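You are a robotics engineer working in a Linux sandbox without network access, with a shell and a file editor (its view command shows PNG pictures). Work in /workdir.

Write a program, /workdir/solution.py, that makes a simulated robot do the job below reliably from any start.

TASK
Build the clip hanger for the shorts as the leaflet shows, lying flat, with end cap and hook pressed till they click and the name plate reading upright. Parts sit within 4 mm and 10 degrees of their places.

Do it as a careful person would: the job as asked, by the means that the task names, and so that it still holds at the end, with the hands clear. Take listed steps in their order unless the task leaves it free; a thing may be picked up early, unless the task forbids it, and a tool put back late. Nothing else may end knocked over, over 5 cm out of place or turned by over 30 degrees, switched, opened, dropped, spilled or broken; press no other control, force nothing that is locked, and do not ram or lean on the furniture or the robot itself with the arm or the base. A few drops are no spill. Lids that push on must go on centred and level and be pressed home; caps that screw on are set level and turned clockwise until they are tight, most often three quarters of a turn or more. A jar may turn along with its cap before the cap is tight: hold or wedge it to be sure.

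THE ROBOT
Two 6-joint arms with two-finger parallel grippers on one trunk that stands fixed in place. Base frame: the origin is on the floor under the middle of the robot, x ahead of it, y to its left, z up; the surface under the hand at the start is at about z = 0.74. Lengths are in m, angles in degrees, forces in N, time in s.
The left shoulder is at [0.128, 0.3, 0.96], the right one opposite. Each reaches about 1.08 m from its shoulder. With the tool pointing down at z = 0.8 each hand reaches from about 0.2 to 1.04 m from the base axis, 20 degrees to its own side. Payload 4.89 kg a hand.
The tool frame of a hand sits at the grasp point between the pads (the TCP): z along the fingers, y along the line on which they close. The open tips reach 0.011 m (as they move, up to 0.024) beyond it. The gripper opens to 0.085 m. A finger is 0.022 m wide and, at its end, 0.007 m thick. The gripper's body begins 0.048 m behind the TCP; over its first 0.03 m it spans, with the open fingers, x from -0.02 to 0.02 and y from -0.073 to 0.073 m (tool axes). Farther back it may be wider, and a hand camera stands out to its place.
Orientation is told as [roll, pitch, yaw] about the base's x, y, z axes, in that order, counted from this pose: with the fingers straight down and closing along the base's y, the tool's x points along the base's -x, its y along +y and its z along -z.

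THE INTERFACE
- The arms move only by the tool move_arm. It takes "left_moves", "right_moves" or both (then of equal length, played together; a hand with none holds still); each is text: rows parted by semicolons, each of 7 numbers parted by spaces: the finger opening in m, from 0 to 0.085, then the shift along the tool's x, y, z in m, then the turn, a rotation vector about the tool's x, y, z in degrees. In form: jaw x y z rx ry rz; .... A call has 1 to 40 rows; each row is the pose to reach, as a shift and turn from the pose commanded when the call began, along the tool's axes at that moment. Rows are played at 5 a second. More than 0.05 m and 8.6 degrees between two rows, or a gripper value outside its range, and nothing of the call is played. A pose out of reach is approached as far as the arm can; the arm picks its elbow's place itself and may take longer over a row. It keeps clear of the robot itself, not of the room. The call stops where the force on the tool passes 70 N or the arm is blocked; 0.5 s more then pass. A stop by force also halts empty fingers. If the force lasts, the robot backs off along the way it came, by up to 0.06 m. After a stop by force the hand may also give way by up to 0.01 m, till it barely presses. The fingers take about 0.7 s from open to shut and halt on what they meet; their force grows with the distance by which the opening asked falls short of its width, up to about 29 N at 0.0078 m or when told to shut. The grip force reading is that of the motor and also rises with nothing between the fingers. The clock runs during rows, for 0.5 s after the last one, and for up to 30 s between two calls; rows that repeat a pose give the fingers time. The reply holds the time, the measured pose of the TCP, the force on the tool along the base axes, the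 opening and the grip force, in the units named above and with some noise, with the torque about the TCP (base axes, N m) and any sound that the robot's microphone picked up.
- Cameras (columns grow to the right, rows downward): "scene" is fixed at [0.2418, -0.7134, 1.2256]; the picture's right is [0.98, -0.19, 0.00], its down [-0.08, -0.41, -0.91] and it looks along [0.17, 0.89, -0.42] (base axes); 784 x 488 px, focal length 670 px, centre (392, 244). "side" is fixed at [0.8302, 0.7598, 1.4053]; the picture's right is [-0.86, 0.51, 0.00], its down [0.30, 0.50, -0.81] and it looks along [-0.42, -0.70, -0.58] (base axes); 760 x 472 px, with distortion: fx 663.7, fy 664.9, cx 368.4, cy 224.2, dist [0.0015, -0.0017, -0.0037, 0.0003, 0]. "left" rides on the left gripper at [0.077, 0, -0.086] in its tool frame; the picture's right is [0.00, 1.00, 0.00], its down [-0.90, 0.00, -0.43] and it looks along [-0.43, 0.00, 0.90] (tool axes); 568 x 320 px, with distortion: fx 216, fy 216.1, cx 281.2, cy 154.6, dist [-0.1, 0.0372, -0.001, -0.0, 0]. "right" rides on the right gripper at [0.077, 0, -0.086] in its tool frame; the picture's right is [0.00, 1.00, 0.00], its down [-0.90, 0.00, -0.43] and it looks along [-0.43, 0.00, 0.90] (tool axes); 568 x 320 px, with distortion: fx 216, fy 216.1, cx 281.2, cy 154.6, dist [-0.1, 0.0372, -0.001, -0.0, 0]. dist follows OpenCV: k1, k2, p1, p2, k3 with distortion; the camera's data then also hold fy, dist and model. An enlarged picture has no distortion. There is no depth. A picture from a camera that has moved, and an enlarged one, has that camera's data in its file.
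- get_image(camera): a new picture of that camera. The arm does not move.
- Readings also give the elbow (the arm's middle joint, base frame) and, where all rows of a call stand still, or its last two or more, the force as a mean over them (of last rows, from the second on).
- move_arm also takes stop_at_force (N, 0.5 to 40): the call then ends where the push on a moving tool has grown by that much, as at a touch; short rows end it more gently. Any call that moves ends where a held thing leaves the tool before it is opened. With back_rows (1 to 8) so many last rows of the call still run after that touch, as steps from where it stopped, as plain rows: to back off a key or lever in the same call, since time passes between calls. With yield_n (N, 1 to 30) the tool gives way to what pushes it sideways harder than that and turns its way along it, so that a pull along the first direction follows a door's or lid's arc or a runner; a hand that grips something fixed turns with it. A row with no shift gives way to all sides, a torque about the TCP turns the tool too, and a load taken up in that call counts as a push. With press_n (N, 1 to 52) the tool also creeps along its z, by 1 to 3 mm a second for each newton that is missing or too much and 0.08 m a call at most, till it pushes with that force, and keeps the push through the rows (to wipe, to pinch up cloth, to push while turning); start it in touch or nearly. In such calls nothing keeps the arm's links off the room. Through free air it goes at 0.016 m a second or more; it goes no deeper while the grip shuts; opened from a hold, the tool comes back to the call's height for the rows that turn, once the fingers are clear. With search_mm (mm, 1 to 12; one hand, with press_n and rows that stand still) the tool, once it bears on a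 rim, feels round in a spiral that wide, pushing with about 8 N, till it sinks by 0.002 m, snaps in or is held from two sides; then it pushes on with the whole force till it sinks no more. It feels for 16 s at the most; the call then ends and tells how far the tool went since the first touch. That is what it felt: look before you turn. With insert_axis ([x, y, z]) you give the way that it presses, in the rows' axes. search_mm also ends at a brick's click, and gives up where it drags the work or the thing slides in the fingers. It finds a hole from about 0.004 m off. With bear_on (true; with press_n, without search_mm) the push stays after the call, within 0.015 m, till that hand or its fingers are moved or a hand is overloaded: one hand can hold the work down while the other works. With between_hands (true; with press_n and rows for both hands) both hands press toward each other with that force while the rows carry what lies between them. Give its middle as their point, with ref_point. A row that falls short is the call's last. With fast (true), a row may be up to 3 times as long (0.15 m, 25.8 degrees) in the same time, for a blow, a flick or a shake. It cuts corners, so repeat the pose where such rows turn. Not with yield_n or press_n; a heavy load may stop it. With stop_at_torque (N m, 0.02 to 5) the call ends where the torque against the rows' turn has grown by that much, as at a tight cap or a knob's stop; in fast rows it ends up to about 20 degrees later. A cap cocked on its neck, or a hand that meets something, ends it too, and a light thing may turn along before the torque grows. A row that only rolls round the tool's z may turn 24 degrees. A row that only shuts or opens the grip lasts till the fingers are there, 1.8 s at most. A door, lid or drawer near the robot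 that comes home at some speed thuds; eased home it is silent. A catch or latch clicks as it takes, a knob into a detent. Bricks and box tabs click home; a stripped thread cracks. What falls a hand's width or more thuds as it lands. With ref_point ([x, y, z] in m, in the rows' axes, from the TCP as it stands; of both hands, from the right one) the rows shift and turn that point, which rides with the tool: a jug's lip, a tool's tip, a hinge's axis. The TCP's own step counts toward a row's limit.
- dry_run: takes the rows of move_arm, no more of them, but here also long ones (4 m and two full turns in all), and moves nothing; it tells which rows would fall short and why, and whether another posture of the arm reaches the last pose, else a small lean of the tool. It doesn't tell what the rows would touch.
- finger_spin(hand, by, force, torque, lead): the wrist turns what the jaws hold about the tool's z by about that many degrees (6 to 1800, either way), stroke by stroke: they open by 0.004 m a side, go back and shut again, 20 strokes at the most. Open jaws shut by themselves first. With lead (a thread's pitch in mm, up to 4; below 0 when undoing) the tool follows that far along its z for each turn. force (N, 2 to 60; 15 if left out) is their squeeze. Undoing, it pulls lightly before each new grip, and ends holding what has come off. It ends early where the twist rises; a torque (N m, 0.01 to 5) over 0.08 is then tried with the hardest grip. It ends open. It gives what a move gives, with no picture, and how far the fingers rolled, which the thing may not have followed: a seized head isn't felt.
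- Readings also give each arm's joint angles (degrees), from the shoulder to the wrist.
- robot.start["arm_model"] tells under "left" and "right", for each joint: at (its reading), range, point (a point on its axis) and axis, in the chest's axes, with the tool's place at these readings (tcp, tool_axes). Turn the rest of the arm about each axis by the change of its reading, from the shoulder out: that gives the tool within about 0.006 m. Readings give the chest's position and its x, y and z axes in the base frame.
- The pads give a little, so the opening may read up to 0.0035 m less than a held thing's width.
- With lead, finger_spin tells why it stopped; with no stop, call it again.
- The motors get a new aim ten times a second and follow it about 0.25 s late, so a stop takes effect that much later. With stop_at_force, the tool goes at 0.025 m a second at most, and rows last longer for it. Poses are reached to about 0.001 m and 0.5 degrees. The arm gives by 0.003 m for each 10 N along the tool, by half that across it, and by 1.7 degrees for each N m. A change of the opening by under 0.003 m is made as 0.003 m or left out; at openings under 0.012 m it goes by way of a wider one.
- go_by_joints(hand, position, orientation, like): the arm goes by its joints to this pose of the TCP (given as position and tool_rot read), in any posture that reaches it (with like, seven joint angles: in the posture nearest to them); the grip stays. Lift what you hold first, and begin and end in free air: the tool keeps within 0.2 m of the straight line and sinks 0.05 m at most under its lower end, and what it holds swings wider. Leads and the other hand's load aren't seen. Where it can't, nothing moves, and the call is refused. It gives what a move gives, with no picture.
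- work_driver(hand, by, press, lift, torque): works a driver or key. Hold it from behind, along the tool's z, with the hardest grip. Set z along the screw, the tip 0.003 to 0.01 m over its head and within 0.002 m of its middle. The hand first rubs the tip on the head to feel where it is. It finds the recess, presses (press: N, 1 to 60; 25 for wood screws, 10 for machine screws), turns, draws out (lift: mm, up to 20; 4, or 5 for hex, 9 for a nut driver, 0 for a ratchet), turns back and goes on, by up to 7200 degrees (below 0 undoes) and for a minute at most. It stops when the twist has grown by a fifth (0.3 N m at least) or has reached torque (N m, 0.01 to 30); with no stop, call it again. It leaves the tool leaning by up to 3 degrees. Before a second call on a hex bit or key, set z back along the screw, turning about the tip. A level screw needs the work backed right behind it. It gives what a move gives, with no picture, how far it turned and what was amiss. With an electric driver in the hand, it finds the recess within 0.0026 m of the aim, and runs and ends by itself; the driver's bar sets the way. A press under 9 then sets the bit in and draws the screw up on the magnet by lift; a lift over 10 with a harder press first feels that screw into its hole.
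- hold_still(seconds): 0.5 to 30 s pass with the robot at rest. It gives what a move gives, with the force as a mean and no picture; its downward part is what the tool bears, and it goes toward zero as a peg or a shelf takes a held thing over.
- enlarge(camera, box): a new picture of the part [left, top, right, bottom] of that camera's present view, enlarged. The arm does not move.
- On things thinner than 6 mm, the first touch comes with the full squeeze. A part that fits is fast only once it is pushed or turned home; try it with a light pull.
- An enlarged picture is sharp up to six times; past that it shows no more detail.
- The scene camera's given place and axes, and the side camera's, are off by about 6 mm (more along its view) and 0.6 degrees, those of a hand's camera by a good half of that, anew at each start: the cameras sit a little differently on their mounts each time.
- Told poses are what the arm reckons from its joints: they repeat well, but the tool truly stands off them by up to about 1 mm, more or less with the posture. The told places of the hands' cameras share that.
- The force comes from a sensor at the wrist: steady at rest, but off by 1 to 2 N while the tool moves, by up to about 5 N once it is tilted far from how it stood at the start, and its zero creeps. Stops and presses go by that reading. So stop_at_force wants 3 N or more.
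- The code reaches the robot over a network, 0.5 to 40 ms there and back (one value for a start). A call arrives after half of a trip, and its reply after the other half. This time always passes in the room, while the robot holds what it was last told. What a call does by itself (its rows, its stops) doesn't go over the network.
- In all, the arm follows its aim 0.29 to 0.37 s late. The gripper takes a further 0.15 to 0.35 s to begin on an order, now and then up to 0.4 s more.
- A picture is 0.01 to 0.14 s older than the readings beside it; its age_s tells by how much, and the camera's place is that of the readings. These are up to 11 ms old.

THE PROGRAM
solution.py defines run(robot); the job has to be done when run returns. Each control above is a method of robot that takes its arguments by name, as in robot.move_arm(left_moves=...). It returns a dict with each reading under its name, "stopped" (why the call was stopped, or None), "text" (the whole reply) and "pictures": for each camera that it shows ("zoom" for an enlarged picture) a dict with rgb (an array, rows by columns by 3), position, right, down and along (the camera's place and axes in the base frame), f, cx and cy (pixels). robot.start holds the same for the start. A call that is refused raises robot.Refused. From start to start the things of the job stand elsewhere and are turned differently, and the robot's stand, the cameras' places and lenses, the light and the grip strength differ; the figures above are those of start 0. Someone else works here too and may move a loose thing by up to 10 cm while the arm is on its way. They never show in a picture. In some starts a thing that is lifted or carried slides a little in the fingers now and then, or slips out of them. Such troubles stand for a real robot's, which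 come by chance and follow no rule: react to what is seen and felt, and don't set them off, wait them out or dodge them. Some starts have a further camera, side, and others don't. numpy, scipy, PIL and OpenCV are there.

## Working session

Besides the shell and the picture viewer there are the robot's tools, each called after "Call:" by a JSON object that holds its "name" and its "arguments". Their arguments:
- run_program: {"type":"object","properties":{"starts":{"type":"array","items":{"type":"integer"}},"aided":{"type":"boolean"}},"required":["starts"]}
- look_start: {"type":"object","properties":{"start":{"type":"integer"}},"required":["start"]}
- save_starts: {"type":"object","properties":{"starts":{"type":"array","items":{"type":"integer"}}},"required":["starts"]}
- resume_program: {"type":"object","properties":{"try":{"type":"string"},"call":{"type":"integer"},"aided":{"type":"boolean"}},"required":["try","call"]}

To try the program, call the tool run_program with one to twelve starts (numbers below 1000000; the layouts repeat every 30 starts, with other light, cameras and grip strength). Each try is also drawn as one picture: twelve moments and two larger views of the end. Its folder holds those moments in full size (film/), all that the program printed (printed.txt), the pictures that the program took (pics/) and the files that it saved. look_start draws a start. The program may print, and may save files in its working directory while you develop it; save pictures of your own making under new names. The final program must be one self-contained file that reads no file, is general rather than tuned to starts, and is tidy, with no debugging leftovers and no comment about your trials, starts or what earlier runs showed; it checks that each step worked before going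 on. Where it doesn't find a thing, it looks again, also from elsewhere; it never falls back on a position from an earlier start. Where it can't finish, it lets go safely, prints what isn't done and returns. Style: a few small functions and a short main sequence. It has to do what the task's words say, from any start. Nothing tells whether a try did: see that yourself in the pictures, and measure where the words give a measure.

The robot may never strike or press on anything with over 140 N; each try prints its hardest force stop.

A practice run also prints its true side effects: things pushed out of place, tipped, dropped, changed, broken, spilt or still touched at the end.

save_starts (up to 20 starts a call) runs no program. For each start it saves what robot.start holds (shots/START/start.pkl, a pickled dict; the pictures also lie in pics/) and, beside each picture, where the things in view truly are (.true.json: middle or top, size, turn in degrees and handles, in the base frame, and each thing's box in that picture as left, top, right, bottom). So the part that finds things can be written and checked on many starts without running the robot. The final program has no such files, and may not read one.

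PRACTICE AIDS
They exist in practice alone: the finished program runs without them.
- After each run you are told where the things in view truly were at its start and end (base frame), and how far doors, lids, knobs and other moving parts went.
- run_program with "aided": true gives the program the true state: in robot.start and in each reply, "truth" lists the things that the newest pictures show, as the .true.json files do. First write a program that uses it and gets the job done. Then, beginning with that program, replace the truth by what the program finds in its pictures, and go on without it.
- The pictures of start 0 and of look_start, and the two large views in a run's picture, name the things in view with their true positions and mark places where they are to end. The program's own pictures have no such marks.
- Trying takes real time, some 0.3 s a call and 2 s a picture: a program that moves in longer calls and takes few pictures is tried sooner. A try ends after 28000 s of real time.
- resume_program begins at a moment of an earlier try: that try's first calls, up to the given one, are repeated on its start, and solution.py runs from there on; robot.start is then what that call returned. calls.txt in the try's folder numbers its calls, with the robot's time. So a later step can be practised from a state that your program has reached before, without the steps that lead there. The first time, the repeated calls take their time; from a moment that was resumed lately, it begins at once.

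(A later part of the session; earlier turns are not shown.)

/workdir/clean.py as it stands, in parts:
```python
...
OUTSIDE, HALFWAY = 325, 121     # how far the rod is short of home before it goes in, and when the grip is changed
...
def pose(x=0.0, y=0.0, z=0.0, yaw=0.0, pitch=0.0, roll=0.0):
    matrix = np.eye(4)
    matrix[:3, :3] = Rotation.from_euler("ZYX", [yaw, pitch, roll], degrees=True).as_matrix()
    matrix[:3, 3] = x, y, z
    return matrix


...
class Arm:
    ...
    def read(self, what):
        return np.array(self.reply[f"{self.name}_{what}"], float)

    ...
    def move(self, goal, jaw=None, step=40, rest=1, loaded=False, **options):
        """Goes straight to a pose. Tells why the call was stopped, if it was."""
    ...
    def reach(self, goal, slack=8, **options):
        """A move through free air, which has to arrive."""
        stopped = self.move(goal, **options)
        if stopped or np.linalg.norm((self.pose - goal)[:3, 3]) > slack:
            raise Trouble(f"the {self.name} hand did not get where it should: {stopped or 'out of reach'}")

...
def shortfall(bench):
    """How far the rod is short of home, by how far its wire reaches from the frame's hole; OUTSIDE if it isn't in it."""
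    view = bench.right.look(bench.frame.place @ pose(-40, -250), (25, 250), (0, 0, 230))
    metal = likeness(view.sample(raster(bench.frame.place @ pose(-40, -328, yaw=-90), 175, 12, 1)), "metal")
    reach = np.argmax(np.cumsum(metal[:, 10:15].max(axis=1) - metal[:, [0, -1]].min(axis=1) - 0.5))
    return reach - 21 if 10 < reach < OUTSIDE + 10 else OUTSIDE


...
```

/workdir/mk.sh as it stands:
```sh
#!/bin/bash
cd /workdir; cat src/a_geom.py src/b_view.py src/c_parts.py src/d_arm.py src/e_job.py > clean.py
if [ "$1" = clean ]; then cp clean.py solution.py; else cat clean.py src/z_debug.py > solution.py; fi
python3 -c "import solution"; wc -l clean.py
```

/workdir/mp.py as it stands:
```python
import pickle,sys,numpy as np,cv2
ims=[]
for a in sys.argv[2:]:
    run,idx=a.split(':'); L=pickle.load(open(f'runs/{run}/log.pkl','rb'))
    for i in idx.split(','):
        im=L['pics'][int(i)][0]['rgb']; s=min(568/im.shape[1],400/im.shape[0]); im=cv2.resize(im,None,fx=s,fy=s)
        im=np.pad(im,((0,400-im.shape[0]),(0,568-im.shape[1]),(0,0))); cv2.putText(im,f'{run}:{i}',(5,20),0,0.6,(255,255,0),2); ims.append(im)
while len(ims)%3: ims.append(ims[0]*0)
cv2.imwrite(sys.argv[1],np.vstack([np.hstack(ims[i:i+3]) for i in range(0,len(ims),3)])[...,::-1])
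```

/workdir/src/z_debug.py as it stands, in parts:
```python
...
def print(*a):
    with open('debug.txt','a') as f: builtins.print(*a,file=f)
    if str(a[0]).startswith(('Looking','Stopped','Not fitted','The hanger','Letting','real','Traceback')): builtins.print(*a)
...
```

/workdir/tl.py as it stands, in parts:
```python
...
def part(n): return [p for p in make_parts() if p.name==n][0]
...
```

Call:
{"name": "run_program", "arguments": {"starts": [123,150,151,152,153,154,155,156,157,158,159,165], "aided": true}}

```text
start 123: the program ran to its end; ended at 504 s after 275 calls; force stops 0; side effects: none; picture: runs/035_start123/film.png
truly, at the start (base frame, m): waistband clip middle [0.65, 0.167, 0.754], turned -15.0 degrees; waistband clip middle [0.513, -0.199, 0.754], turned -33.0 degrees; non-slip sleeve middle [0.367, 0.06, 0.754], turned -176.0 degrees; hanger rod middle [0.312, 0.01, 0.759], turned -180.0 degrees; size cube middle [0.46, -0.21, 0.754], turned -90.0 degrees; name plate middle [0.507, -0.305, 0.752], turned 16.0 degrees; rod end cap middle [0.372, 0.28, 0.753], turned 90.0 degrees; swivel hook middle [0.584, 0.27, 0.756], turned -90.0 degrees; clip hanger leaflet middle [0.825, 0.029, 0.873], turned -94.0 degrees; wooden hanger frame middle [0.49, 0.03, 0.754], turned -90.0 degrees; green project board middle [0.482, 0.03, 0.75], turned -90.0 degrees
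truly, at the end (base frame, m): waistband clip middle [0.438, 0.149, 0.754], turned -90.0 degrees; waistband clip middle [0.438, -0.095, 0.754], turned -90.0 degrees; non-slip sleeve middle [0.448, 0.027, 0.754], turned -10.0 degrees; hanger rod middle [0.448, 0.024, 0.753], turned -180.0 degrees; size cube middle [0.547, 0.028, 0.754], turned -90.0 degrees; name plate middle [0.509, 0.027, 0.763], turned -90.0 degrees; rod end cap middle [0.448, 0.19, 0.753], turned 180.0 degrees; swivel hook middle [0.579, 0.027, 0.754], turned -90.0 degrees
Looking again: the right clip is not where it was
The hanger is built.
real 915 moves 207 pics 56

start 150: the program ran to its end; ended at 501 s after 279 calls; force stops 0; side effects: none; picture: runs/035_start150/film.png
truly, at the start (base frame, m): waistband clip middle [0.373, 0.288, 0.754], turned -163.0 degrees; waistband clip middle [0.226, -0.075, 0.754], turned 176.0 degrees; non-slip sleeve middle [0.317, 0.11, 0.754], turned 178.0 degrees; hanger rod middle [0.262, 0.06, 0.759], turned -180.0 degrees; size cube middle [0.41, -0.16, 0.754], turned -90.0 degrees; name plate middle [0.577, -0.215, 0.752], turned 149.0 degrees; rod end cap middle [0.322, 0.33, 0.753], turned 90.0 degrees; swivel hook middle [0.534, 0.32, 0.756], turned -90.0 degrees; clip hanger leaflet middle [0.771, 0.079, 0.873], turned -87.0 degrees; wooden hanger frame middle [0.44, 0.08, 0.754], turned -90.0 degrees; green project board middle [0.432, 0.08, 0.75], turned -90.0 degrees
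truly, at the end (base frame, m): waistband clip middle [0.389, 0.2, 0.754], turned -90.0 degrees; waistband clip middle [0.387, -0.044, 0.754], turned -90.0 degrees; non-slip sleeve middle [0.398, 0.078, 0.754], turned -8.0 degrees; hanger rod middle [0.399, 0.076, 0.753], turned 180.0 degrees; size cube middle [0.497, 0.078, 0.754], turned -90.0 degrees; name plate middle [0.46, 0.079, 0.763], turned -90.0 degrees; rod end cap middle [0.4, 0.242, 0.753], turned 179.0 degrees; swivel hook middle [0.53, 0.078, 0.754], turned -90.0 degrees
Looking again: the name plate is not where it was
The hanger is built.
real 916 moves 213 pics 56

start 151: the program ran to its end; ended at 524 s after 279 calls; force stops 0; side effects: none; picture: runs/035_start151/film.png
truly, at the start (base frame, m): waistband clip middle [0.433, 0.311, 0.754], turned -167.0 degrees; waistband clip middle [0.389, -0.377, 0.752], turned -42.0 degrees; non-slip sleeve middle [0.367, 0.01, 0.754], turned 176.0 degrees; hanger rod middle [0.312, -0.039, 0.759], turned -180.0 degrees; size cube middle [0.46, -0.26, 0.754], turned -90.0 degrees; name plate middle [0.539, -0.333, 0.752], turned 133.0 degrees; rod end cap middle [0.372, 0.23, 0.753], turned 90.0 degrees; swivel hook middle [0.584, 0.22, 0.756], turned -90.0 degrees; clip hanger leaflet middle [0.815, 0.003, 0.873], turned -89.0 degrees; wooden hanger frame middle [0.49, -0.02, 0.754], turned -90.0 degrees; green project board middle [0.482, -0.02, 0.75], turned -90.0 degrees
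truly, at the end (base frame, m): waistband clip middle [0.437, 0.1, 0.754], turned -90.0 degrees; waistband clip middle [0.437, -0.145, 0.754], turned -90.0 degrees; non-slip sleeve middle [0.447, -0.023, 0.754], turned -5.0 degrees; hanger rod middle [0.448, -0.026, 0.753], turned -180.0 degrees; size cube middle [0.546, -0.023, 0.754], turned 90.0 degrees; name plate middle [0.509, -0.023, 0.763], turned -90.0 degrees; rod end cap middle [0.448, 0.14, 0.753], turned 0.0 degrees; swivel hook middle [0.579, -0.023, 0.754], turned -90.0 degrees
Looking again: the left hand lost its load
The hanger is built.
real 939 moves 209 pics 56

start 152: the program ran to its end; ended at 538 s after 285 calls; force stops 0; side effects: none; picture: runs/035_start152/film.png
truly, at the start (base frame, m): waistband clip middle [0.305, 0.305, 0.754], turned -8.0 degrees; waistband clip middle [0.659, -0.159, 0.754], turned -40.0 degrees; non-slip sleeve middle [0.367, 0.06, 0.754], turned 176.0 degrees; hanger rod middle [0.312, 0.01, 0.759], turned -180.0 degrees; size cube middle [0.46, -0.21, 0.754], turned -90.0 degrees; name plate middle [0.476, -0.159, 0.752], turned 9.0 degrees; rod end cap middle [0.372, 0.28, 0.753], turned 90.0 degrees; swivel hook middle [0.584, 0.27, 0.756], turned -90.0 degrees; wooden hanger frame middle [0.49, 0.03, 0.754], turned -90.0 degrees; green project board middle [0.482, 0.03, 0.75], turned -90.0 degrees; clip hanger leaflet middle [0.812, 0.032, 0.873], turned -90.0 degrees
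truly, at the end (base frame, m): waistband clip middle [0.438, 0.151, 0.754], turned -90.0 degrees; waistband clip middle [0.438, -0.093, 0.754], turned -90.0 degrees; non-slip sleeve middle [0.448, 0.029, 0.754], turned -8.0 degrees; hanger rod middle [0.449, 0.026, 0.753], turned -180.0 degrees; size cube middle [0.547, 0.029, 0.754], turned 90.0 degrees; name plate middle [0.51, 0.029, 0.763], turned -90.0 degrees; rod end cap middle [0.449, 0.192, 0.753], turned 180.0 degrees; swivel hook middle [0.58, 0.028, 0.754], turned -90.0 degrees
Looking again: the left hand lost its load
The hanger is built.
real 956 moves 215 pics 57

start 153: the program ran to its end; ended at 465 s after 255 calls; force stops 0; side effects: none; picture: runs/035_start153/film.png
truly, at the start (base frame, m): waistband clip middle [0.65, 0.167, 0.754], turned -15.0 degrees; waistband clip middle [0.513, -0.199, 0.754], turned -33.0 degrees; non-slip sleeve middle [0.367, 0.06, 0.754], turned -176.0 degrees; hanger rod middle [0.312, 0.01, 0.759], turned -180.0 degrees; size cube middle [0.46, -0.21, 0.754], turned -90.0 degrees; name plate middle [0.507, -0.305, 0.752], turned 16.0 degrees; rod end cap middle [0.372, 0.28, 0.753], turned 90.0 degrees; swivel hook middle [0.584, 0.27, 0.756], turned -90.0 degrees; wooden hanger frame middle [0.49, 0.03, 0.754], turned -90.0 degrees; green project board middle [0.482, 0.03, 0.75], turned -90.0 degrees; clip hanger leaflet middle [0.825, 0.029, 0.873], turned -94.0 degrees
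truly, at the end (base frame, m): waistband clip middle [0.438, 0.151, 0.754], turned -90.0 degrees; waistband clip middle [0.437, -0.093, 0.754], turned -90.0 degrees; non-slip sleeve middle [0.447, 0.029, 0.754], turned -10.0 degrees; hanger rod middle [0.448, 0.027, 0.753], turned -180.0 degrees; size cube middle [0.547, 0.029, 0.754], turned -90.0 degrees; name plate middle [0.509, 0.03, 0.763], turned -90.0 degrees; rod end cap middle [0.448, 0.193, 0.753], turned 179.0 degrees; swivel hook middle [0.579, 0.029, 0.754], turned -90.0 degrees
The hanger is built.
real 822 moves 193 pics 50

start 154: the program ran to its end; ended at 554 s after 300 calls; force stops 0; side effects: none; picture: runs/035_start154/film.png
truly, at the start (base frame, m): waistband clip middle [0.643, 0.261, 0.754], turned 151.0 degrees; waistband clip middle [0.733, -0.199, 0.754], turned -50.0 degrees; non-slip sleeve middle [0.467, -0.04, 0.754], turned 171.0 degrees; hanger rod middle [0.412, -0.09, 0.759], turned -180.0 degrees; size cube middle [0.56, -0.31, 0.754], turned -90.0 degrees; name plate middle [0.693, -0.342, 0.752], turned -120.0 degrees; rod end cap middle [0.472, 0.18, 0.753], turned 90.0 degrees; swivel hook middle [0.684, 0.17, 0.756], turned -90.0 degrees; wooden hanger frame middle [0.59, -0.07, 0.754], turned -90.0 degrees; green project board middle [0.582, -0.07, 0.75], turned -90.0 degrees; clip hanger leaflet middle [0.918, -0.065, 0.873], turned -94.0 degrees
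truly, at the end (base frame, m): waistband clip middle [0.539, 0.052, 0.754], turned -90.0 degrees; waistband clip middle [0.537, -0.193, 0.754], turned -90.0 degrees; non-slip sleeve middle [0.548, -0.071, 0.754], turned -11.0 degrees; hanger rod middle [0.548, -0.073, 0.753], turned 180.0 degrees; size cube middle [0.647, -0.071, 0.754], turned 90.0 degrees; name plate middle [0.609, -0.07, 0.763], turned -90.0 degrees; rod end cap middle [0.549, 0.093, 0.753], turned 0.0 degrees; swivel hook middle [0.68, -0.071, 0.754], turned -90.0 degrees
Looking again: the left clip is off its place
Looking again: the right hand missed its grip
The hanger is built.
real 1003 moves 228 pics 61

start 155: the program ran to its end; ended at 467 s after 253 calls; force stops 0; side effects: none; picture: runs/035_start155/film.png
truly, at the start (base frame, m): waistband clip middle [0.599, 0.293, 0.754], turned 57.0 degrees; waistband clip middle [0.524, -0.229, 0.754], turned -53.0 degrees; non-slip sleeve middle [0.317, 0.01, 0.754], turned 172.0 degrees; hanger rod middle [0.262, -0.04, 0.759], turned -180.0 degrees; size cube middle [0.41, -0.26, 0.754], turned -90.0 degrees; name plate middle [0.602, -0.178, 0.752], turned -139.0 degrees; rod end cap middle [0.322, 0.23, 0.753], turned 90.0 degrees; swivel hook middle [0.534, 0.22, 0.756], turned -90.0 degrees; clip hanger leaflet middle [0.766, -0.021, 0.873], turned -91.0 degrees; wooden hanger frame middle [0.44, -0.02, 0.754], turned -90.0 degrees; green project board middle [0.432, -0.02, 0.75], turned -90.0 degrees
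truly, at the end (base frame, m): waistband clip middle [0.389, 0.101, 0.754], turned -90.0 degrees; waistband clip middle [0.388, -0.143, 0.754], turned -90.0 degrees; non-slip sleeve middle [0.398, -0.021, 0.754], turned -8.0 degrees; hanger rod middle [0.399, -0.024, 0.753], turned 180.0 degrees; size cube middle [0.498, -0.022, 0.754], turned 90.0 degrees; name plate middle [0.46, -0.021, 0.763], turned -90.0 degrees; rod end cap middle [0.399, 0.142, 0.753], turned 0.0 degrees; swivel hook middle [0.53, -0.022, 0.754], turned -90.0 degrees
The hanger is built.
real 863 moves 193 pics 50

start 156: the program ran to its end; ended at 489 s after 262 calls; force stops 0; side effects: none; picture: runs/035_start156/film.png
truly, at the start (base frame, m): waistband clip middle [0.558, 0.253, 0.754], turned 164.0 degrees; waistband clip middle [0.595, -0.259, 0.754], turned -26.0 degrees; non-slip sleeve middle [0.367, -0.04, 0.754], turned 172.0 degrees; hanger rod middle [0.312, -0.09, 0.759], turned -180.0 degrees; size cube middle [0.46, -0.31, 0.754], turned -90.0 degrees; name plate middle [0.665, -0.249, 0.752], turned 79.0 degrees; rod end cap middle [0.372, 0.18, 0.753], turned 90.0 degrees; swivel hook middle [0.584, 0.17, 0.756], turned -90.0 degrees; clip hanger leaflet middle [0.823, -0.101, 0.873], turned -94.0 degrees; wooden hanger frame middle [0.49, -0.07, 0.754], turned -90.0 degrees; green project board middle [0.482, -0.07, 0.75], turned -90.0 degrees
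truly, at the end (base frame, m): waistband clip middle [0.437, 0.05, 0.754], turned -90.0 degrees; waistband clip middle [0.437, -0.194, 0.754], turned -90.0 degrees; non-slip sleeve middle [0.447, -0.072, 0.754], turned -5.0 degrees; hanger rod middle [0.448, -0.074, 0.753], turned -180.0 degrees; size cube middle [0.546, -0.072, 0.754], turned 90.0 degrees; name plate middle [0.51, -0.071, 0.763], turned -90.0 degrees; rod end cap middle [0.448, 0.092, 0.753], turned 0.0 degrees; swivel hook middle [0.579, -0.072, 0.754], turned -90.0 degrees; blue denim shorts middle [0.517, 0.82, 0.745], its own corners (two of the hem, then the upper outer ends) [[0.755, 1.136, 0.753], [0.754, 0.504, 0.748], [0.276, 0.622, 0.747], [0.276, 1.015, 0.757]], the middle of its top edge [0.275, 0.82, 0.744], 100% lying open
The hanger is built.
real 915 moves 202 pics 50

start 157: the program ran to its end; ended at 553 s after 366 calls; force stops 0; side effects: none; picture: runs/035_start157/film.png
truly, at the start (base frame, m): waistband clip middle [0.54, 0.152, 0.754], turned 136.0 degrees; waistband clip middle [0.269, -0.271, 0.754], turned -5.0 degrees; non-slip sleeve middle [0.317, 0.06, 0.754], turned -177.0 degrees; hanger rod middle [0.262, 0.01, 0.759], turned -180.0 degrees; size cube middle [0.41, -0.21, 0.754], turned -90.0 degrees; name plate middle [0.352, -0.168, 0.752], turned 95.0 degrees; rod end cap middle [0.322, 0.28, 0.753], turned 90.0 degrees; swivel hook middle [0.534, 0.27, 0.756], turned -90.0 degrees; clip hanger leaflet middle [0.767, 0.038, 0.873], turned -90.0 degrees; wooden hanger frame middle [0.44, 0.03, 0.754], turned -90.0 degrees
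truly, at the end (base frame, m): waistband clip middle [0.388, 0.15, 0.754], turned -90.0 degrees; waistband clip middle [0.387, -0.094, 0.754], turned -90.0 degrees; non-slip sleeve middle [0.397, 0.028, 0.754], turned -8.0 degrees; hanger rod middle [0.398, 0.026, 0.753], turned 180.0 degrees; size cube middle [0.497, 0.028, 0.754], turned -90.0 degrees; name plate middle [0.459, 0.029, 0.763], turned -90.0 degrees; rod end cap middle [0.399, 0.192, 0.753], turned 0.0 degrees; swivel hook middle [0.529, 0.028, 0.754], turned -90.0 degrees
Looking again: the left hand lost its load
The hanger is built.
real 1004 moves 225 pics 58

start 158: the program ran to its end; ended at 466 s after 252 calls; force stops 0; side effects: none; picture: runs/035_start158/film.png
truly, at the start (base frame, m): waistband clip middle [0.321, 0.245, 0.754], turned 78.0 degrees; waistband clip middle [0.518, -0.263, 0.754], turned 106.0 degrees; non-slip sleeve middle [0.367, 0.06, 0.754], turned -179.0 degrees; hanger rod middle [0.312, 0.01, 0.759], turned -180.0 degrees; size cube middle [0.46, -0.21, 0.754], turned -90.0 degrees; name plate middle [0.643, -0.174, 0.752], turned 15.0 degrees; rod end cap middle [0.372, 0.28, 0.753], turned 90.0 degrees; swivel hook middle [0.584, 0.27, 0.756], turned -90.0 degrees; clip hanger leaflet middle [0.813, 0.061, 0.873], turned -89.0 degrees; wooden hanger frame middle [0.49, 0.03, 0.754], turned -90.0 degrees; green project board middle [0.482, 0.03, 0.75], turned -90.0 degrees
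truly, at the end (base frame, m): waistband clip middle [0.439, 0.15, 0.754], turned -90.0 degrees; waistband clip middle [0.438, -0.094, 0.754], turned -90.0 degrees; non-slip sleeve middle [0.448, 0.028, 0.754], turned -8.0 degrees; hanger rod middle [0.449, 0.026, 0.753], turned 180.0 degrees; size cube middle [0.548, 0.028, 0.754], turned -90.0 degrees; name plate middle [0.51, 0.029, 0.763], turned -90.0 degrees; rod end cap middle [0.45, 0.192, 0.753], turned 179.0 degrees; swivel hook middle [0.58, 0.028, 0.754], turned -90.0 degrees
The hanger is built.
real 856 moves 192 pics 50

start 159: the program ran to its end; ended at 479 s after 272 calls; force stops 0; side effects: none; picture: runs/035_start159/film.png
truly, at the start (base frame, m): waistband clip middle [0.55, 0.283, 0.754], turned -57.0 degrees; waistband clip middle [0.547, -0.007, 0.754], turned -38.0 degrees; non-slip sleeve middle [0.317, 0.01, 0.754], turned 168.0 degrees; hanger rod middle [0.262, -0.04, 0.759], turned -180.0 degrees; size cube middle [0.41, -0.26, 0.754], turned -90.0 degrees; name plate middle [0.344, -0.24, 0.752], turned -121.0 degrees; rod end cap middle [0.322, 0.23, 0.753], turned 90.0 degrees; swivel hook middle [0.534, 0.22, 0.756], turned -90.0 degrees; clip hanger leaflet middle [0.761, -0.087, 0.873], turned -90.0 degrees; wooden hanger frame middle [0.44, -0.02, 0.754], turned -90.0 degrees; green project board middle [0.432, -0.02, 0.75], turned -90.0 degrees
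truly, at the end (base frame, m): waistband clip middle [0.389, 0.101, 0.754], turned -90.0 degrees; waistband clip middle [0.388, -0.144, 0.754], turned -90.0 degrees; non-slip sleeve middle [0.398, -0.022, 0.754], turned -11.0 degrees; hanger rod middle [0.399, -0.024, 0.753], turned -180.0 degrees; size cube middle [0.498, -0.022, 0.754], turned 90.0 degrees; name plate middle [0.461, -0.022, 0.763], turned -90.0 degrees; rod end cap middle [0.399, 0.142, 0.753], turned 0.0 degrees; swivel hook middle [0.53, -0.022, 0.754], turned -90.0 degrees
The hanger is built.
real 896 moves 212 pics 50

start 165: the program ran to its end; ended at 595 s after 335 calls; force stops 0; side effects: none; picture: runs/035_start165/film.png
truly, at the start (base frame, m): waistband clip middle [0.777, 0.271, 0.754], turned 175.0 degrees; waistband clip middle [0.666, -0.352, 0.754], turned -76.0 degrees; non-slip sleeve middle [0.567, -0.04, 0.754], turned 180.0 degrees; hanger rod middle [0.512, -0.09, 0.759], turned -180.0 degrees; size cube middle [0.66, -0.31, 0.754], turned -90.0 degrees; name plate middle [0.593, -0.352, 0.752], turned 132.0 degrees; rod end cap middle [0.572, 0.18, 0.753], turned 90.0 degrees; swivel hook middle [0.784, 0.17, 0.756], turned -90.0 degrees; wooden hanger frame middle [0.69, -0.07, 0.754], turned -90.0 degrees; green project board middle [0.682, -0.07, 0.75], turned -90.0 degrees
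truly, at the end (base frame, m): waistband clip middle [0.638, 0.052, 0.754], turned -90.0 degrees; waistband clip middle [0.638, -0.193, 0.754], turned -90.0 degrees; non-slip sleeve middle [0.648, -0.07, 0.754], turned -9.0 degrees; hanger rod middle [0.649, -0.072, 0.753], turned -180.0 degrees; size cube middle [0.748, -0.07, 0.754], turned -90.0 degrees; name plate middle [0.71, -0.069, 0.763], turned -90.0 degrees; rod end cap middle [0.648, 0.094, 0.753], turned 0.0 degrees; swivel hook middle [0.78, -0.07, 0.754], turned -90.0 degrees
Looking again: the left clip is off its place
Looking again: the right hand lost its load
The hanger is built.
real 1085 moves 260 pics 63
```

```bash
cd /workdir; grep -H shortfall runs/035*/debug.txt; grep -H AUDIT runs/035*/debug.txt | cut -c1-330
```

```text
runs/035_start123/debug.txt:  shortfall pic 40 -4 true 0.346460822695666
runs/035_start150/debug.txt:  shortfall pic 34 -5 true -0.10722019411951211
runs/035_start151/debug.txt:  shortfall pic 40 -5 true -0.21563931144795745
runs/035_start152/debug.txt:  shortfall pic 41 -6 true -0.9964289809718871
runs/035_start153/debug.txt:  shortfall pic 34 -5 true -0.9469049255661195
runs/035_start154/debug.txt:  shortfall pic 45 -5 true -0.43083646614828197
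runs/035_start155/debug.txt:  shortfall pic 34 -5 true -0.4152183156499718
runs/035_start156/debug.txt:  shortfall pic 34 -5 true -0.43267279216355037
runs/035_start157/debug.txt:  shortfall pic 42 -5 true -0.24773920708731906
runs/035_start158/debug.txt:  shortfall pic 34 -6 true -0.6074980941411087
runs/035_start159/debug.txt:  shortfall pic 34 -4 true -0.05764411418413096
runs/035_start165/debug.txt:  shortfall pic 41 -4 true 0.11098590775568798
runs/035_start157/debug.txt:   AUDIT t127 right [ 274.2 -254.5  749.    85.1   -0.    -0. ] err [ 0.5 -0.2  7.7 -0.4 -0.3  0. ] F [-0.2  0.   1. ] T [-0.01 -0.03  0.01] {'step': 5, 'stop_at_force': 5} take/grasp | 't: 126.9\nleft_position: [0.4206, 0.5001, 1.0235]\nleft_tool_rot: [0.0, -0.2, 0.0]\nleft_force: [1.0, 0.5, 0.1]\nle
runs/035_start157/debug.txt:   AUDIT t128 right [ 274.2 -254.5  749.    85.1   -0.    -0. ] err [ 0.5 -0.2  7.7 -0.4 -0.3  0. ] F [-0.4 -0.5  0.7] T [ 0.08 -0.05  0.02] {'jaw': 0, 'rest': 3} take/grasp | 't: 128.4\nleft_position: [0.4206, 0.5001, 1.0235]\nleft_tool_rot: [0.0, -0.2, 0.0]\nleft_force: [1.3, 0.5, 0.1]\nleft_torque'
runs/035_start165/debug.txt:   AUDIT t145 left [742.5 -69.7 821.2   0.   11.    0. ] err [-1.6 -0.7 -2.1 -0.2  0.2  0.1] F [ 0.2 -1.3 -0.8] T [ 0.18  0.07 -0.04] {'jaw': 85, 'rest': 2} find/look | 't: 144.7\nleft_position: [0.7452, -0.0705, 0.8429]\nleft_tool_rot: [0.1, 11.2, -0.2]\nleft_force: [0.2, -1.3, -0.8]\nleft_me'
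runs/035_start165/debug.txt:   AUDIT t440 left [802.7 -68.9 781.5   0.   11.    0. ] err [-16.2   0.4   5.9  -0.1  -0.2  -0.1] F [ 0.7 -0.7 -0.1] T [ 0.11  0.12 -0.02] {'jaw': 85, 'rest': 2} find/look | 't: 440.3\nleft_position: [0.7924, -0.0685, 0.8139]\nleft_tool_rot: [-0.1, 10.8, -0.1]\nleft_force: [0.7, -0.7, -0.1]\nleft_t'
```

```bash
cd /workdir; grep -H AUDIT runs/033*/debug.txt | grep -v start123 | cut -c1-330; grep -B8 -A3 "did not get" runs/033_start139/debug.txt | cut -c1-300
```

```text
runs/033_start127/debug.txt:   AUDIT t105 right [399.7  29.7 748.3  89.9   0.   -0. ] err [ 0.4 -0.2  0.5  0.1  0.1  0. ] F [-0.4 -0.1  5. ] T [-0.49  0.1  -0.08] {'step': 3, 'stop_at_force': 4} set_in/put_down | 't: 104.6\nleft_position: [0.4197, 0.4995, 1.0235]\nleft_tool_rot: [-0.1, 0.1, -0.1]\nleft_force: [0.4, -0.3, -0.4]\n
  find cube (right) pic 40 sc 0.95 ag 1.00 [550.6 -21.  753.9  89.9   0.   -0. ] 1.00 | true [550. -22. 754.] yaw -90.0 tilt 90 z [746. 762.] | seat err [ 0.6  0.3 -0. ]
press_hook hook t=386/341
  find frame (left) pic 42 sc 0.95 ag 1.00 [489.6 -21.4 752.8  -0.   -0.    0. ] 0.97 | true [490. -22. 754.] yaw -90.0 tilt 90 z [746. 762.] | seat err 
  find cube (left) pic 43 sc 0.93 ag 1.00 [549.7 -21.4 752.8  89.9   0.    0. ] 1.00 | true [550. -22. 754.] yaw -90.0 tilt 90 z [746. 762.] | seat err [ 0.6 -0.  -0.1]
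  find hook (left) pic 45 sc 0.90 ag 1.00 [583.1 220.2 754.8   0.1   0.    0. ] 0.86 [583.1 220.2 755.1   0.1   0.3   0.4] 0.85 | true [585. 220. 756.] yaw -90.0 tilt 90 z [751. 761.] | seat err 
      t411 left [575.3 220.2 750.3   0.1   4.    0. ] err [ 0.15  0.44 -0.16 -0.01 -0.    0.  ] F [0.1 0.2 0.6] T [-0.03  0.01  0.  ] w 21.3  
      t413 left [575.3 220.2 750.3   0.1   4.    0. ] err [ 0.15  0.54 -0.16 -0.01 -0.    0.  ] F [-0.2  0.3  0.5] T [-0.04 -0.03  0.  ] w 4.7  
      t423 right [483.6 -21.4 751.6  -0.  -35.    0. ] err [ 0.18 -0.24 -0.18 -0.24 -0.2  -0.07] F [ 0.6 -0.4  2.6] T [0.06 0.24 0.11] w 34.8  stopped in row 6 (right hand): the force on the tool changed by as muc
Looking again: the right hand did not get where it should: stopped in row 6 (right hand): the force on the tool changed by as much as was asked; the commanded pose now lies on the row's line, as far along as the tool got
      t433 left [575.3 220.3 758.3   0.1   4.    0. ] err [-0.13  0.12 -1.13 -0.   -0.    0.1 ] F [-0.4  0.3  0.3] T [-0.03 -0.05  0.01] w 4.7  
      t434 left [575.3 220.3 749.8   0.1   4.    0. ] err [-0.33  0.22  0.36 -0.   -0.    0.1 ] F [-0.3  0.1  0.5] T [ 0.01 -0.01  0.01] w 4.7  
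survey  t=428/440
```

```bash
cd /workdir; for s in 154 165; do echo == $s; grep -B9 -A1 "Looking" runs/035_start$s/debug.txt | cut -c1-260; done; python3 mp.py /tmp/m.png 035_start150:34 035_start153:34 035_start158:34
```

```text
== 154
  find left clip (left) pic 24 sc 0.97 ag 0.73 [ 643.2  261.7  754.  -119.2    0.     0. ] 0.97 | true [643. 261. 754.] yaw 151.0 tilt 0 z [746. 762.] | seat err 
      t155 left [ 651.5  276.5  749.  -119.2    0.     0. ] err [-0.58  0.58  0.24  0.23  0.1  -0.  ] F [-0.6  0.2  1.3] T [-0.03 -0.09  0.01] w 31.6  
      t156 left [ 651.5  276.5  749.  -119.2    0.     0. ] err [-0.58  0.58  0.24  0.23  0.1  -0.  ] F [-0.3  0.   1.1] T [-0.01 -0.06  0.01] w 22.0  
      t164 left [522.4  53.4 756.2   0.   -0.    0. ] err [-0.22  0.68  8.1  -0.11 -0.1  -0.1 ] F [ 0.1 -0.1 -0.3] T [0.   0.02 0.  ] w 22.0  stopped in row 4 (left hand): the force on the tool changed by as much
      t168 left [521.6  53.4 756.2   0.   -0.    0. ] err [-0.02 -0.22  8.5  -0.11 -0.1  -0.1 ] F [-0.1  0.1  1.4] T [-0.04 -0.02  0.01] w 22.0  stopped in row 3 (left hand): the force on the tool changed by as much
      t171 left [522.4  52.6 756.2   0.   -0.    0. ] err [-0.39  0.36  8.4  -0.11  0.3   0.1 ] F [-0.1  0.5  1.2] T [-0.07 -0.02  0.01] w 22.0  stopped in row 3 (left hand): the force on the tool changed by as much
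      t174 left [522.4  54.2 756.2   0.   -0.    0. ] err [-0.22 -0.52 -0.5   0.39 -0.1  -0.1 ] F [-0.2  0.3  0.7] T [-0.04 -0.03  0.01] w 22.0  
      t176 left [522.4  54.2 748.7   0.   -0.    0. ] err [ 0.18  0.28  0.6  -0.11 -0.1  -0.1 ] F [-0.2  0.2  0.6] T [-0.02 -0.03  0.  ] w 22.0  
  find left clip (left) pic 25 sc 0.97 ag 0.77 [541.2  54.7 754.   -0.4   0.   -0. ] 0.97 | true [541.  54. 754.] yaw -90.0 tilt 0 z [746. 762.] | seat err [ 1.3  1.3 -0.4]
Looking again: the left clip is off its place
survey  t=139/184
--
      t227 left [524.5  54.9 749.   -0.3  -0.   -0. ] err [ 0.07  0.09 -0.46 -0.18  0.    0.  ] F [ 0.2 -0.1  0.6] T [0.02 0.04 0.02] w 32.4  
      t229 left [524.5  54.9 749.   -0.3  -0.   -0. ] err [ 0.06  0.19  0.44 -0.18  0.    0.  ] F [-0.2 -0.2  0.7] T [ 0.03 -0.04  0.01] w 22.0  
      t230 left [523.2  54.2 750.4  -0.1   0.   -0. ] err [-0.16  0.07  0.3   0.08 -0.    0.  ] F [ 0.   0.2 -0.2] T [-0.03  0.    0.  ] w 22.0  
      t231 left [523.2  54.2 748.9  -0.1   0.   -0. ] err [-0.02  0.47  0.7  -0.02 -0.1   0.  ] F [0.  0.3 0.5] T [-0.03 -0.02  0.01] w 22.0  stopped in row 2 (left hand): the force on the tool changed by as much
  find left clip (left) pic 32 sc 0.97 ag 0.80 [540.4  54.7 754.   -1.   -0.   -0. ] 0.92 | true [540.  54. 754.] yaw -91.0 tilt 0 z [746. 762.] | seat err [ 0.3  0.5 -0.9]
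lay_aside cube t=215/236
  find cube (right) pic 33 sc 0.93 ag 1.00 [ 559.9 -310.   753.2   89.9    0.     0. ] 1.00 | true [ 463. -297.  754.] yaw -67.0 tilt 90 z [746. 762.] | seat err 
      t254 right [ 555.3 -310.   748.2   -0.1    0.    -0. ] err [ 0.53  0.03  0.24 -0.14 -0.1   0.  ] F [-0.3 -0.1  0.2] T [ 0.03 -0.07  0.01] w 26.0  
      t256 right [ 555.3 -310.   748.2   -0.1    0.    -0. ] err [-0.07  0.63  0.24 -0.14 -0.1   0.  ] F [ 0.1 -0.2  0.6] T [0.05 0.   0.01] w 0.0  
Looking again: the right hand missed its grip
survey  t=261/241
== 165
set_in left clip t=136/62
   AUDIT t145 left [742.5 -69.7 821.2   0.   11.    0. ] err [-1.6 -0.7 -2.1 -0.2  0.2  0.1] F [ 0.2 -1.3 -0.8] T [ 0.18  0.07 -0.04] {'jaw': 85, 'rest': 2} find/look | 't: 144.7\nleft_position: [0.7452, -0.0705, 0.8429]\nleft_tool_rot: [0.1, 11.2, -0.2]\nleft
  find frame (left) pic 23 sc 0.88 ag 1.00 [689.9 -68.8 754.1   0.1  -0.   -0. ] 0.85 | true [690. -70. 754.] yaw -90.0 tilt 90 z [746. 762.] | seat err 
  find left clip (left) pic 24 sc 0.95 ag 0.46 [776.8 270.9 754.1 -95.9  -0.    0. ] 0.70 | true [777. 271. 754.] yaw 175.0 tilt 12 z [740. 768.] | seat err 
      t155 left [778.6 287.8 749.1 -95.9  -0.    0. ] err [-0.42 -0.26  0.32  0.24 -0.1   0.1 ] F [-0.4 -1.1  0.5] T [ 0.16 -0.04  0.01] w 31.7  
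      t157 left [778.6 287.8 749.1 -95.9  -0.    0. ] err [-0.44 -0.16  0.42  0.24 -0.1   0.1 ] F [-0.4 -0.6  0.5] T [ 0.11 -0.05  0.01] w 22.1  
      t164 left [622.3  54.1 756.5   0.1  -0.   -0. ] err [-0.17  0.29  0.5  -0.08 -0.1   0.  ] F [-0.5 -0.8  0.6] T [ 0.11 -0.06  0.01] w 22.1  
      t166 left [622.3  54.1 749.    0.1  -0.   -0. ] err [-0.17 -0.01  6.4  -0.08 -0.1   0.  ] F [ 0.1 -0.8  0.9] T [ 0.12 -0.02  0.  ] w 22.1  stopped in row 3 (left hand): the force on the tool changed by as much
  find left clip (left) pic 25 sc 0.98 ag 0.65 [641.8  54.3 754.1  -0.2   0.    0. ] 0.97 | true [641.  54. 754.] yaw -90.0 tilt 0 z [746. 762.] | seat err [ 2.   0.2 -0.3]
Looking again: the left clip is off its place
survey  t=140/174
--
      t482 left [762.6 -69.  749.7  -0.    4.    0. ] err [ 5.34  0.91  1.36  0.01 -0.7  -0.  ] F [16.1  0.2 -1.9] T [ 0.03 -0.26 -0.02] w 4.8  
      t483 left [760.6 -69.  749.7  -0.    4.    0. ] err [ 6.06  1.47  1.71  0.11 -0.8  -0.11] F [18.3 -0.9 -1.8] T [ 0.09 -0.35 -0.02] w 4.8  
      t485 left [758.6 -69.  749.7  -0.    4.    0. ] err [ 6.92  1.41  1.47  0.11 -0.9  -0.01] F [19.  -0.4 -2.5] T [ 0.09 -0.46  0.01] w 4.8 snap 
      t487 left [770.6 -69.  749.7  -0.    4.    0. ] err [ 0.03 -0.18  0.   -0.09  0.    0.01] F [ 3.  -0.3 -0.8] T [ 0.04 -0.1  -0.01] w 4.8  
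set_in name plate t=491/489
  find frame (right) pic 54 sc 0.93 ag 1.00 [689.2 -69.7 753.6  -0.   -0.   -0. ] 0.92 | true [690. -70. 754.] yaw -90.0 tilt 90 z [746. 762.] | seat err 
  find name plate (right) pic 55 sc 0.78 ag 0.86 [ 593.1 -351.8  751.6  132.1   -0.     0. ] 1.00 | true [ 593. -352.  752.] yaw 132.0 tilt 0 z [746. 758.] | seat err 
      t509 right [ 593.1 -351.8  751.6  132.1   -0.     0. ] err [ 0.23  0.25 -0.3  -0.2  -0.2  -0.1 ] F [-0.2 -0.3  0.4] T [ 0.03 -0.04  0.  ] w 25.2  
      t510 right [ 593.1 -351.8  751.6  132.1   -0.     0. ] err [ 0.23  0.25 -0.3  -0.2  -0.2  -0.1 ] F [ 0.2 -0.1  0. ] T [0.01 0.02 0.  ] w 14.9  
Looking again: the right hand lost its load
survey  t=516/496
```

View /tmp/m.png

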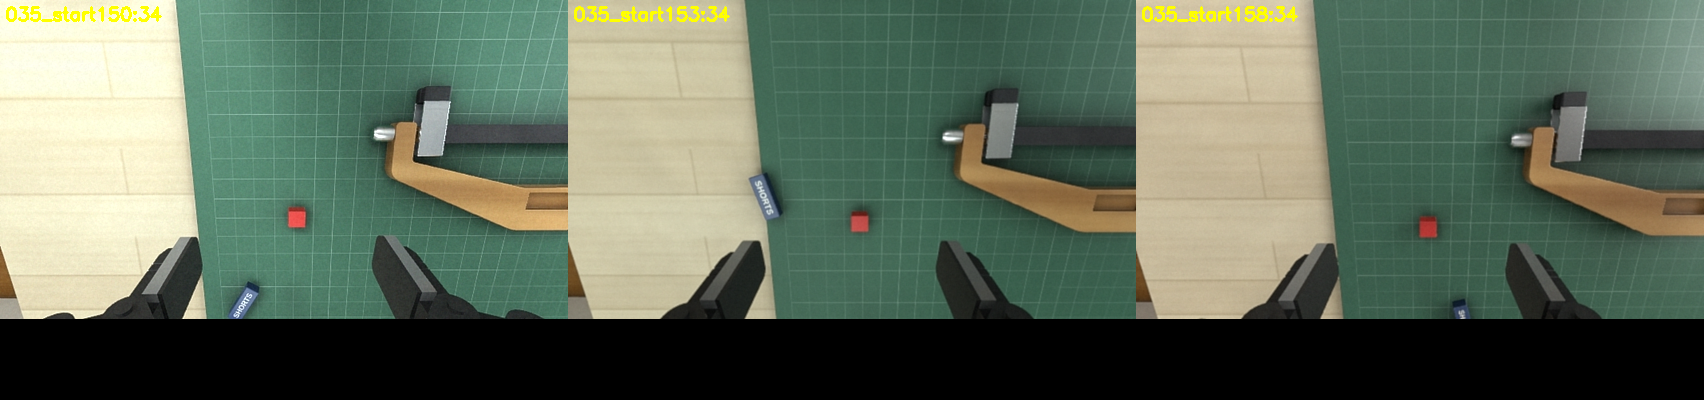

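```bash
cd /workdir; python3 - <<'E'
import re
p='src/e_job.py'; s=open(p).read()
s=s.replace("return reach - 21 if 10 < reach < OUTSIDE + 10 else OUTSIDE","return reach - 16 if 8 < reach < OUTSIDE + 5 else OUTSIDE")
open(p,'w').write(s)
p='src/d_arm.py'; s=open(p).read()
s=s.replace("""        if stopped or np.linalg.norm((self.pose - goal)[:3, 3]) > slack:
""","""        if np.linalg.norm((self.pose - goal)[:3, 3]) > (1 if stopped else slack):
""")
open(p,'w').write(s)
E
cat > src/t_rod.py <<'E'

# ---- practice harness: rod faults
VAR={}
_take=take
def take(arm,part,grip):
    if part.name=='rod' and 'off' in VAR:
        d=VAR.pop('off'); builtins.print('offset',d); keep=part.place; part.place=keep@pose(d)
        try: return _take(arm,part,grip)
        finally: part.place=keep
    return _take(arm,part,grip)
_feel=feel_in
def feel_in(arm,start,goal,nudges):
    who=traceback.extract_stack()[-2].name
    if who in VAR:
        f=VAR.pop(who); builtins.print('let go in',who,f)
        path=arm.path(goal,5); n=int(f*len(path))
        if n: arm.move(path[n],step=5,stop_at_force=5)
        held=arm.held; arm.held=0
        arm.move(arm.pose,jaw=held+8,rest=3)
        arm.move(pose(z=22)@arm.pose); arm.held=held
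        arm.move(arm.pose,jaw=0,rest=3)
    return _feel(arm,start,goal,nudges)
_run2=run
def run(robot):
    T={t['name']:t for t in robot.start['truth']}
    c=np.round(np.array(T['name plate']['centre'][:2])*1000)
    table={(577,-215):{'start_rod':0.3},(539,-333):{'start_rod':0.8},(476,-159):{'off':15},(507,-305):{'off':40},(693,-342):{'off':-15},
           (602,-178):{'push_rod':0.5},(665,-249):{'start_rod':0.0},(352,-168):{'start_rod':0.06},(643,-174):{'off':-40},(344,-240):{'start_rod':0.55},(593,-352):{'off':-6}}
    for k,v in table.items():
        if np.abs(c-k).max()<3: VAR.update(v)
    _run2(robot)
E
./mk.sh; cat clean.py src/z_debug.py src/t_rod.py > solution.py; python3 -c "import solution"
```

```text
924 clean.py
```

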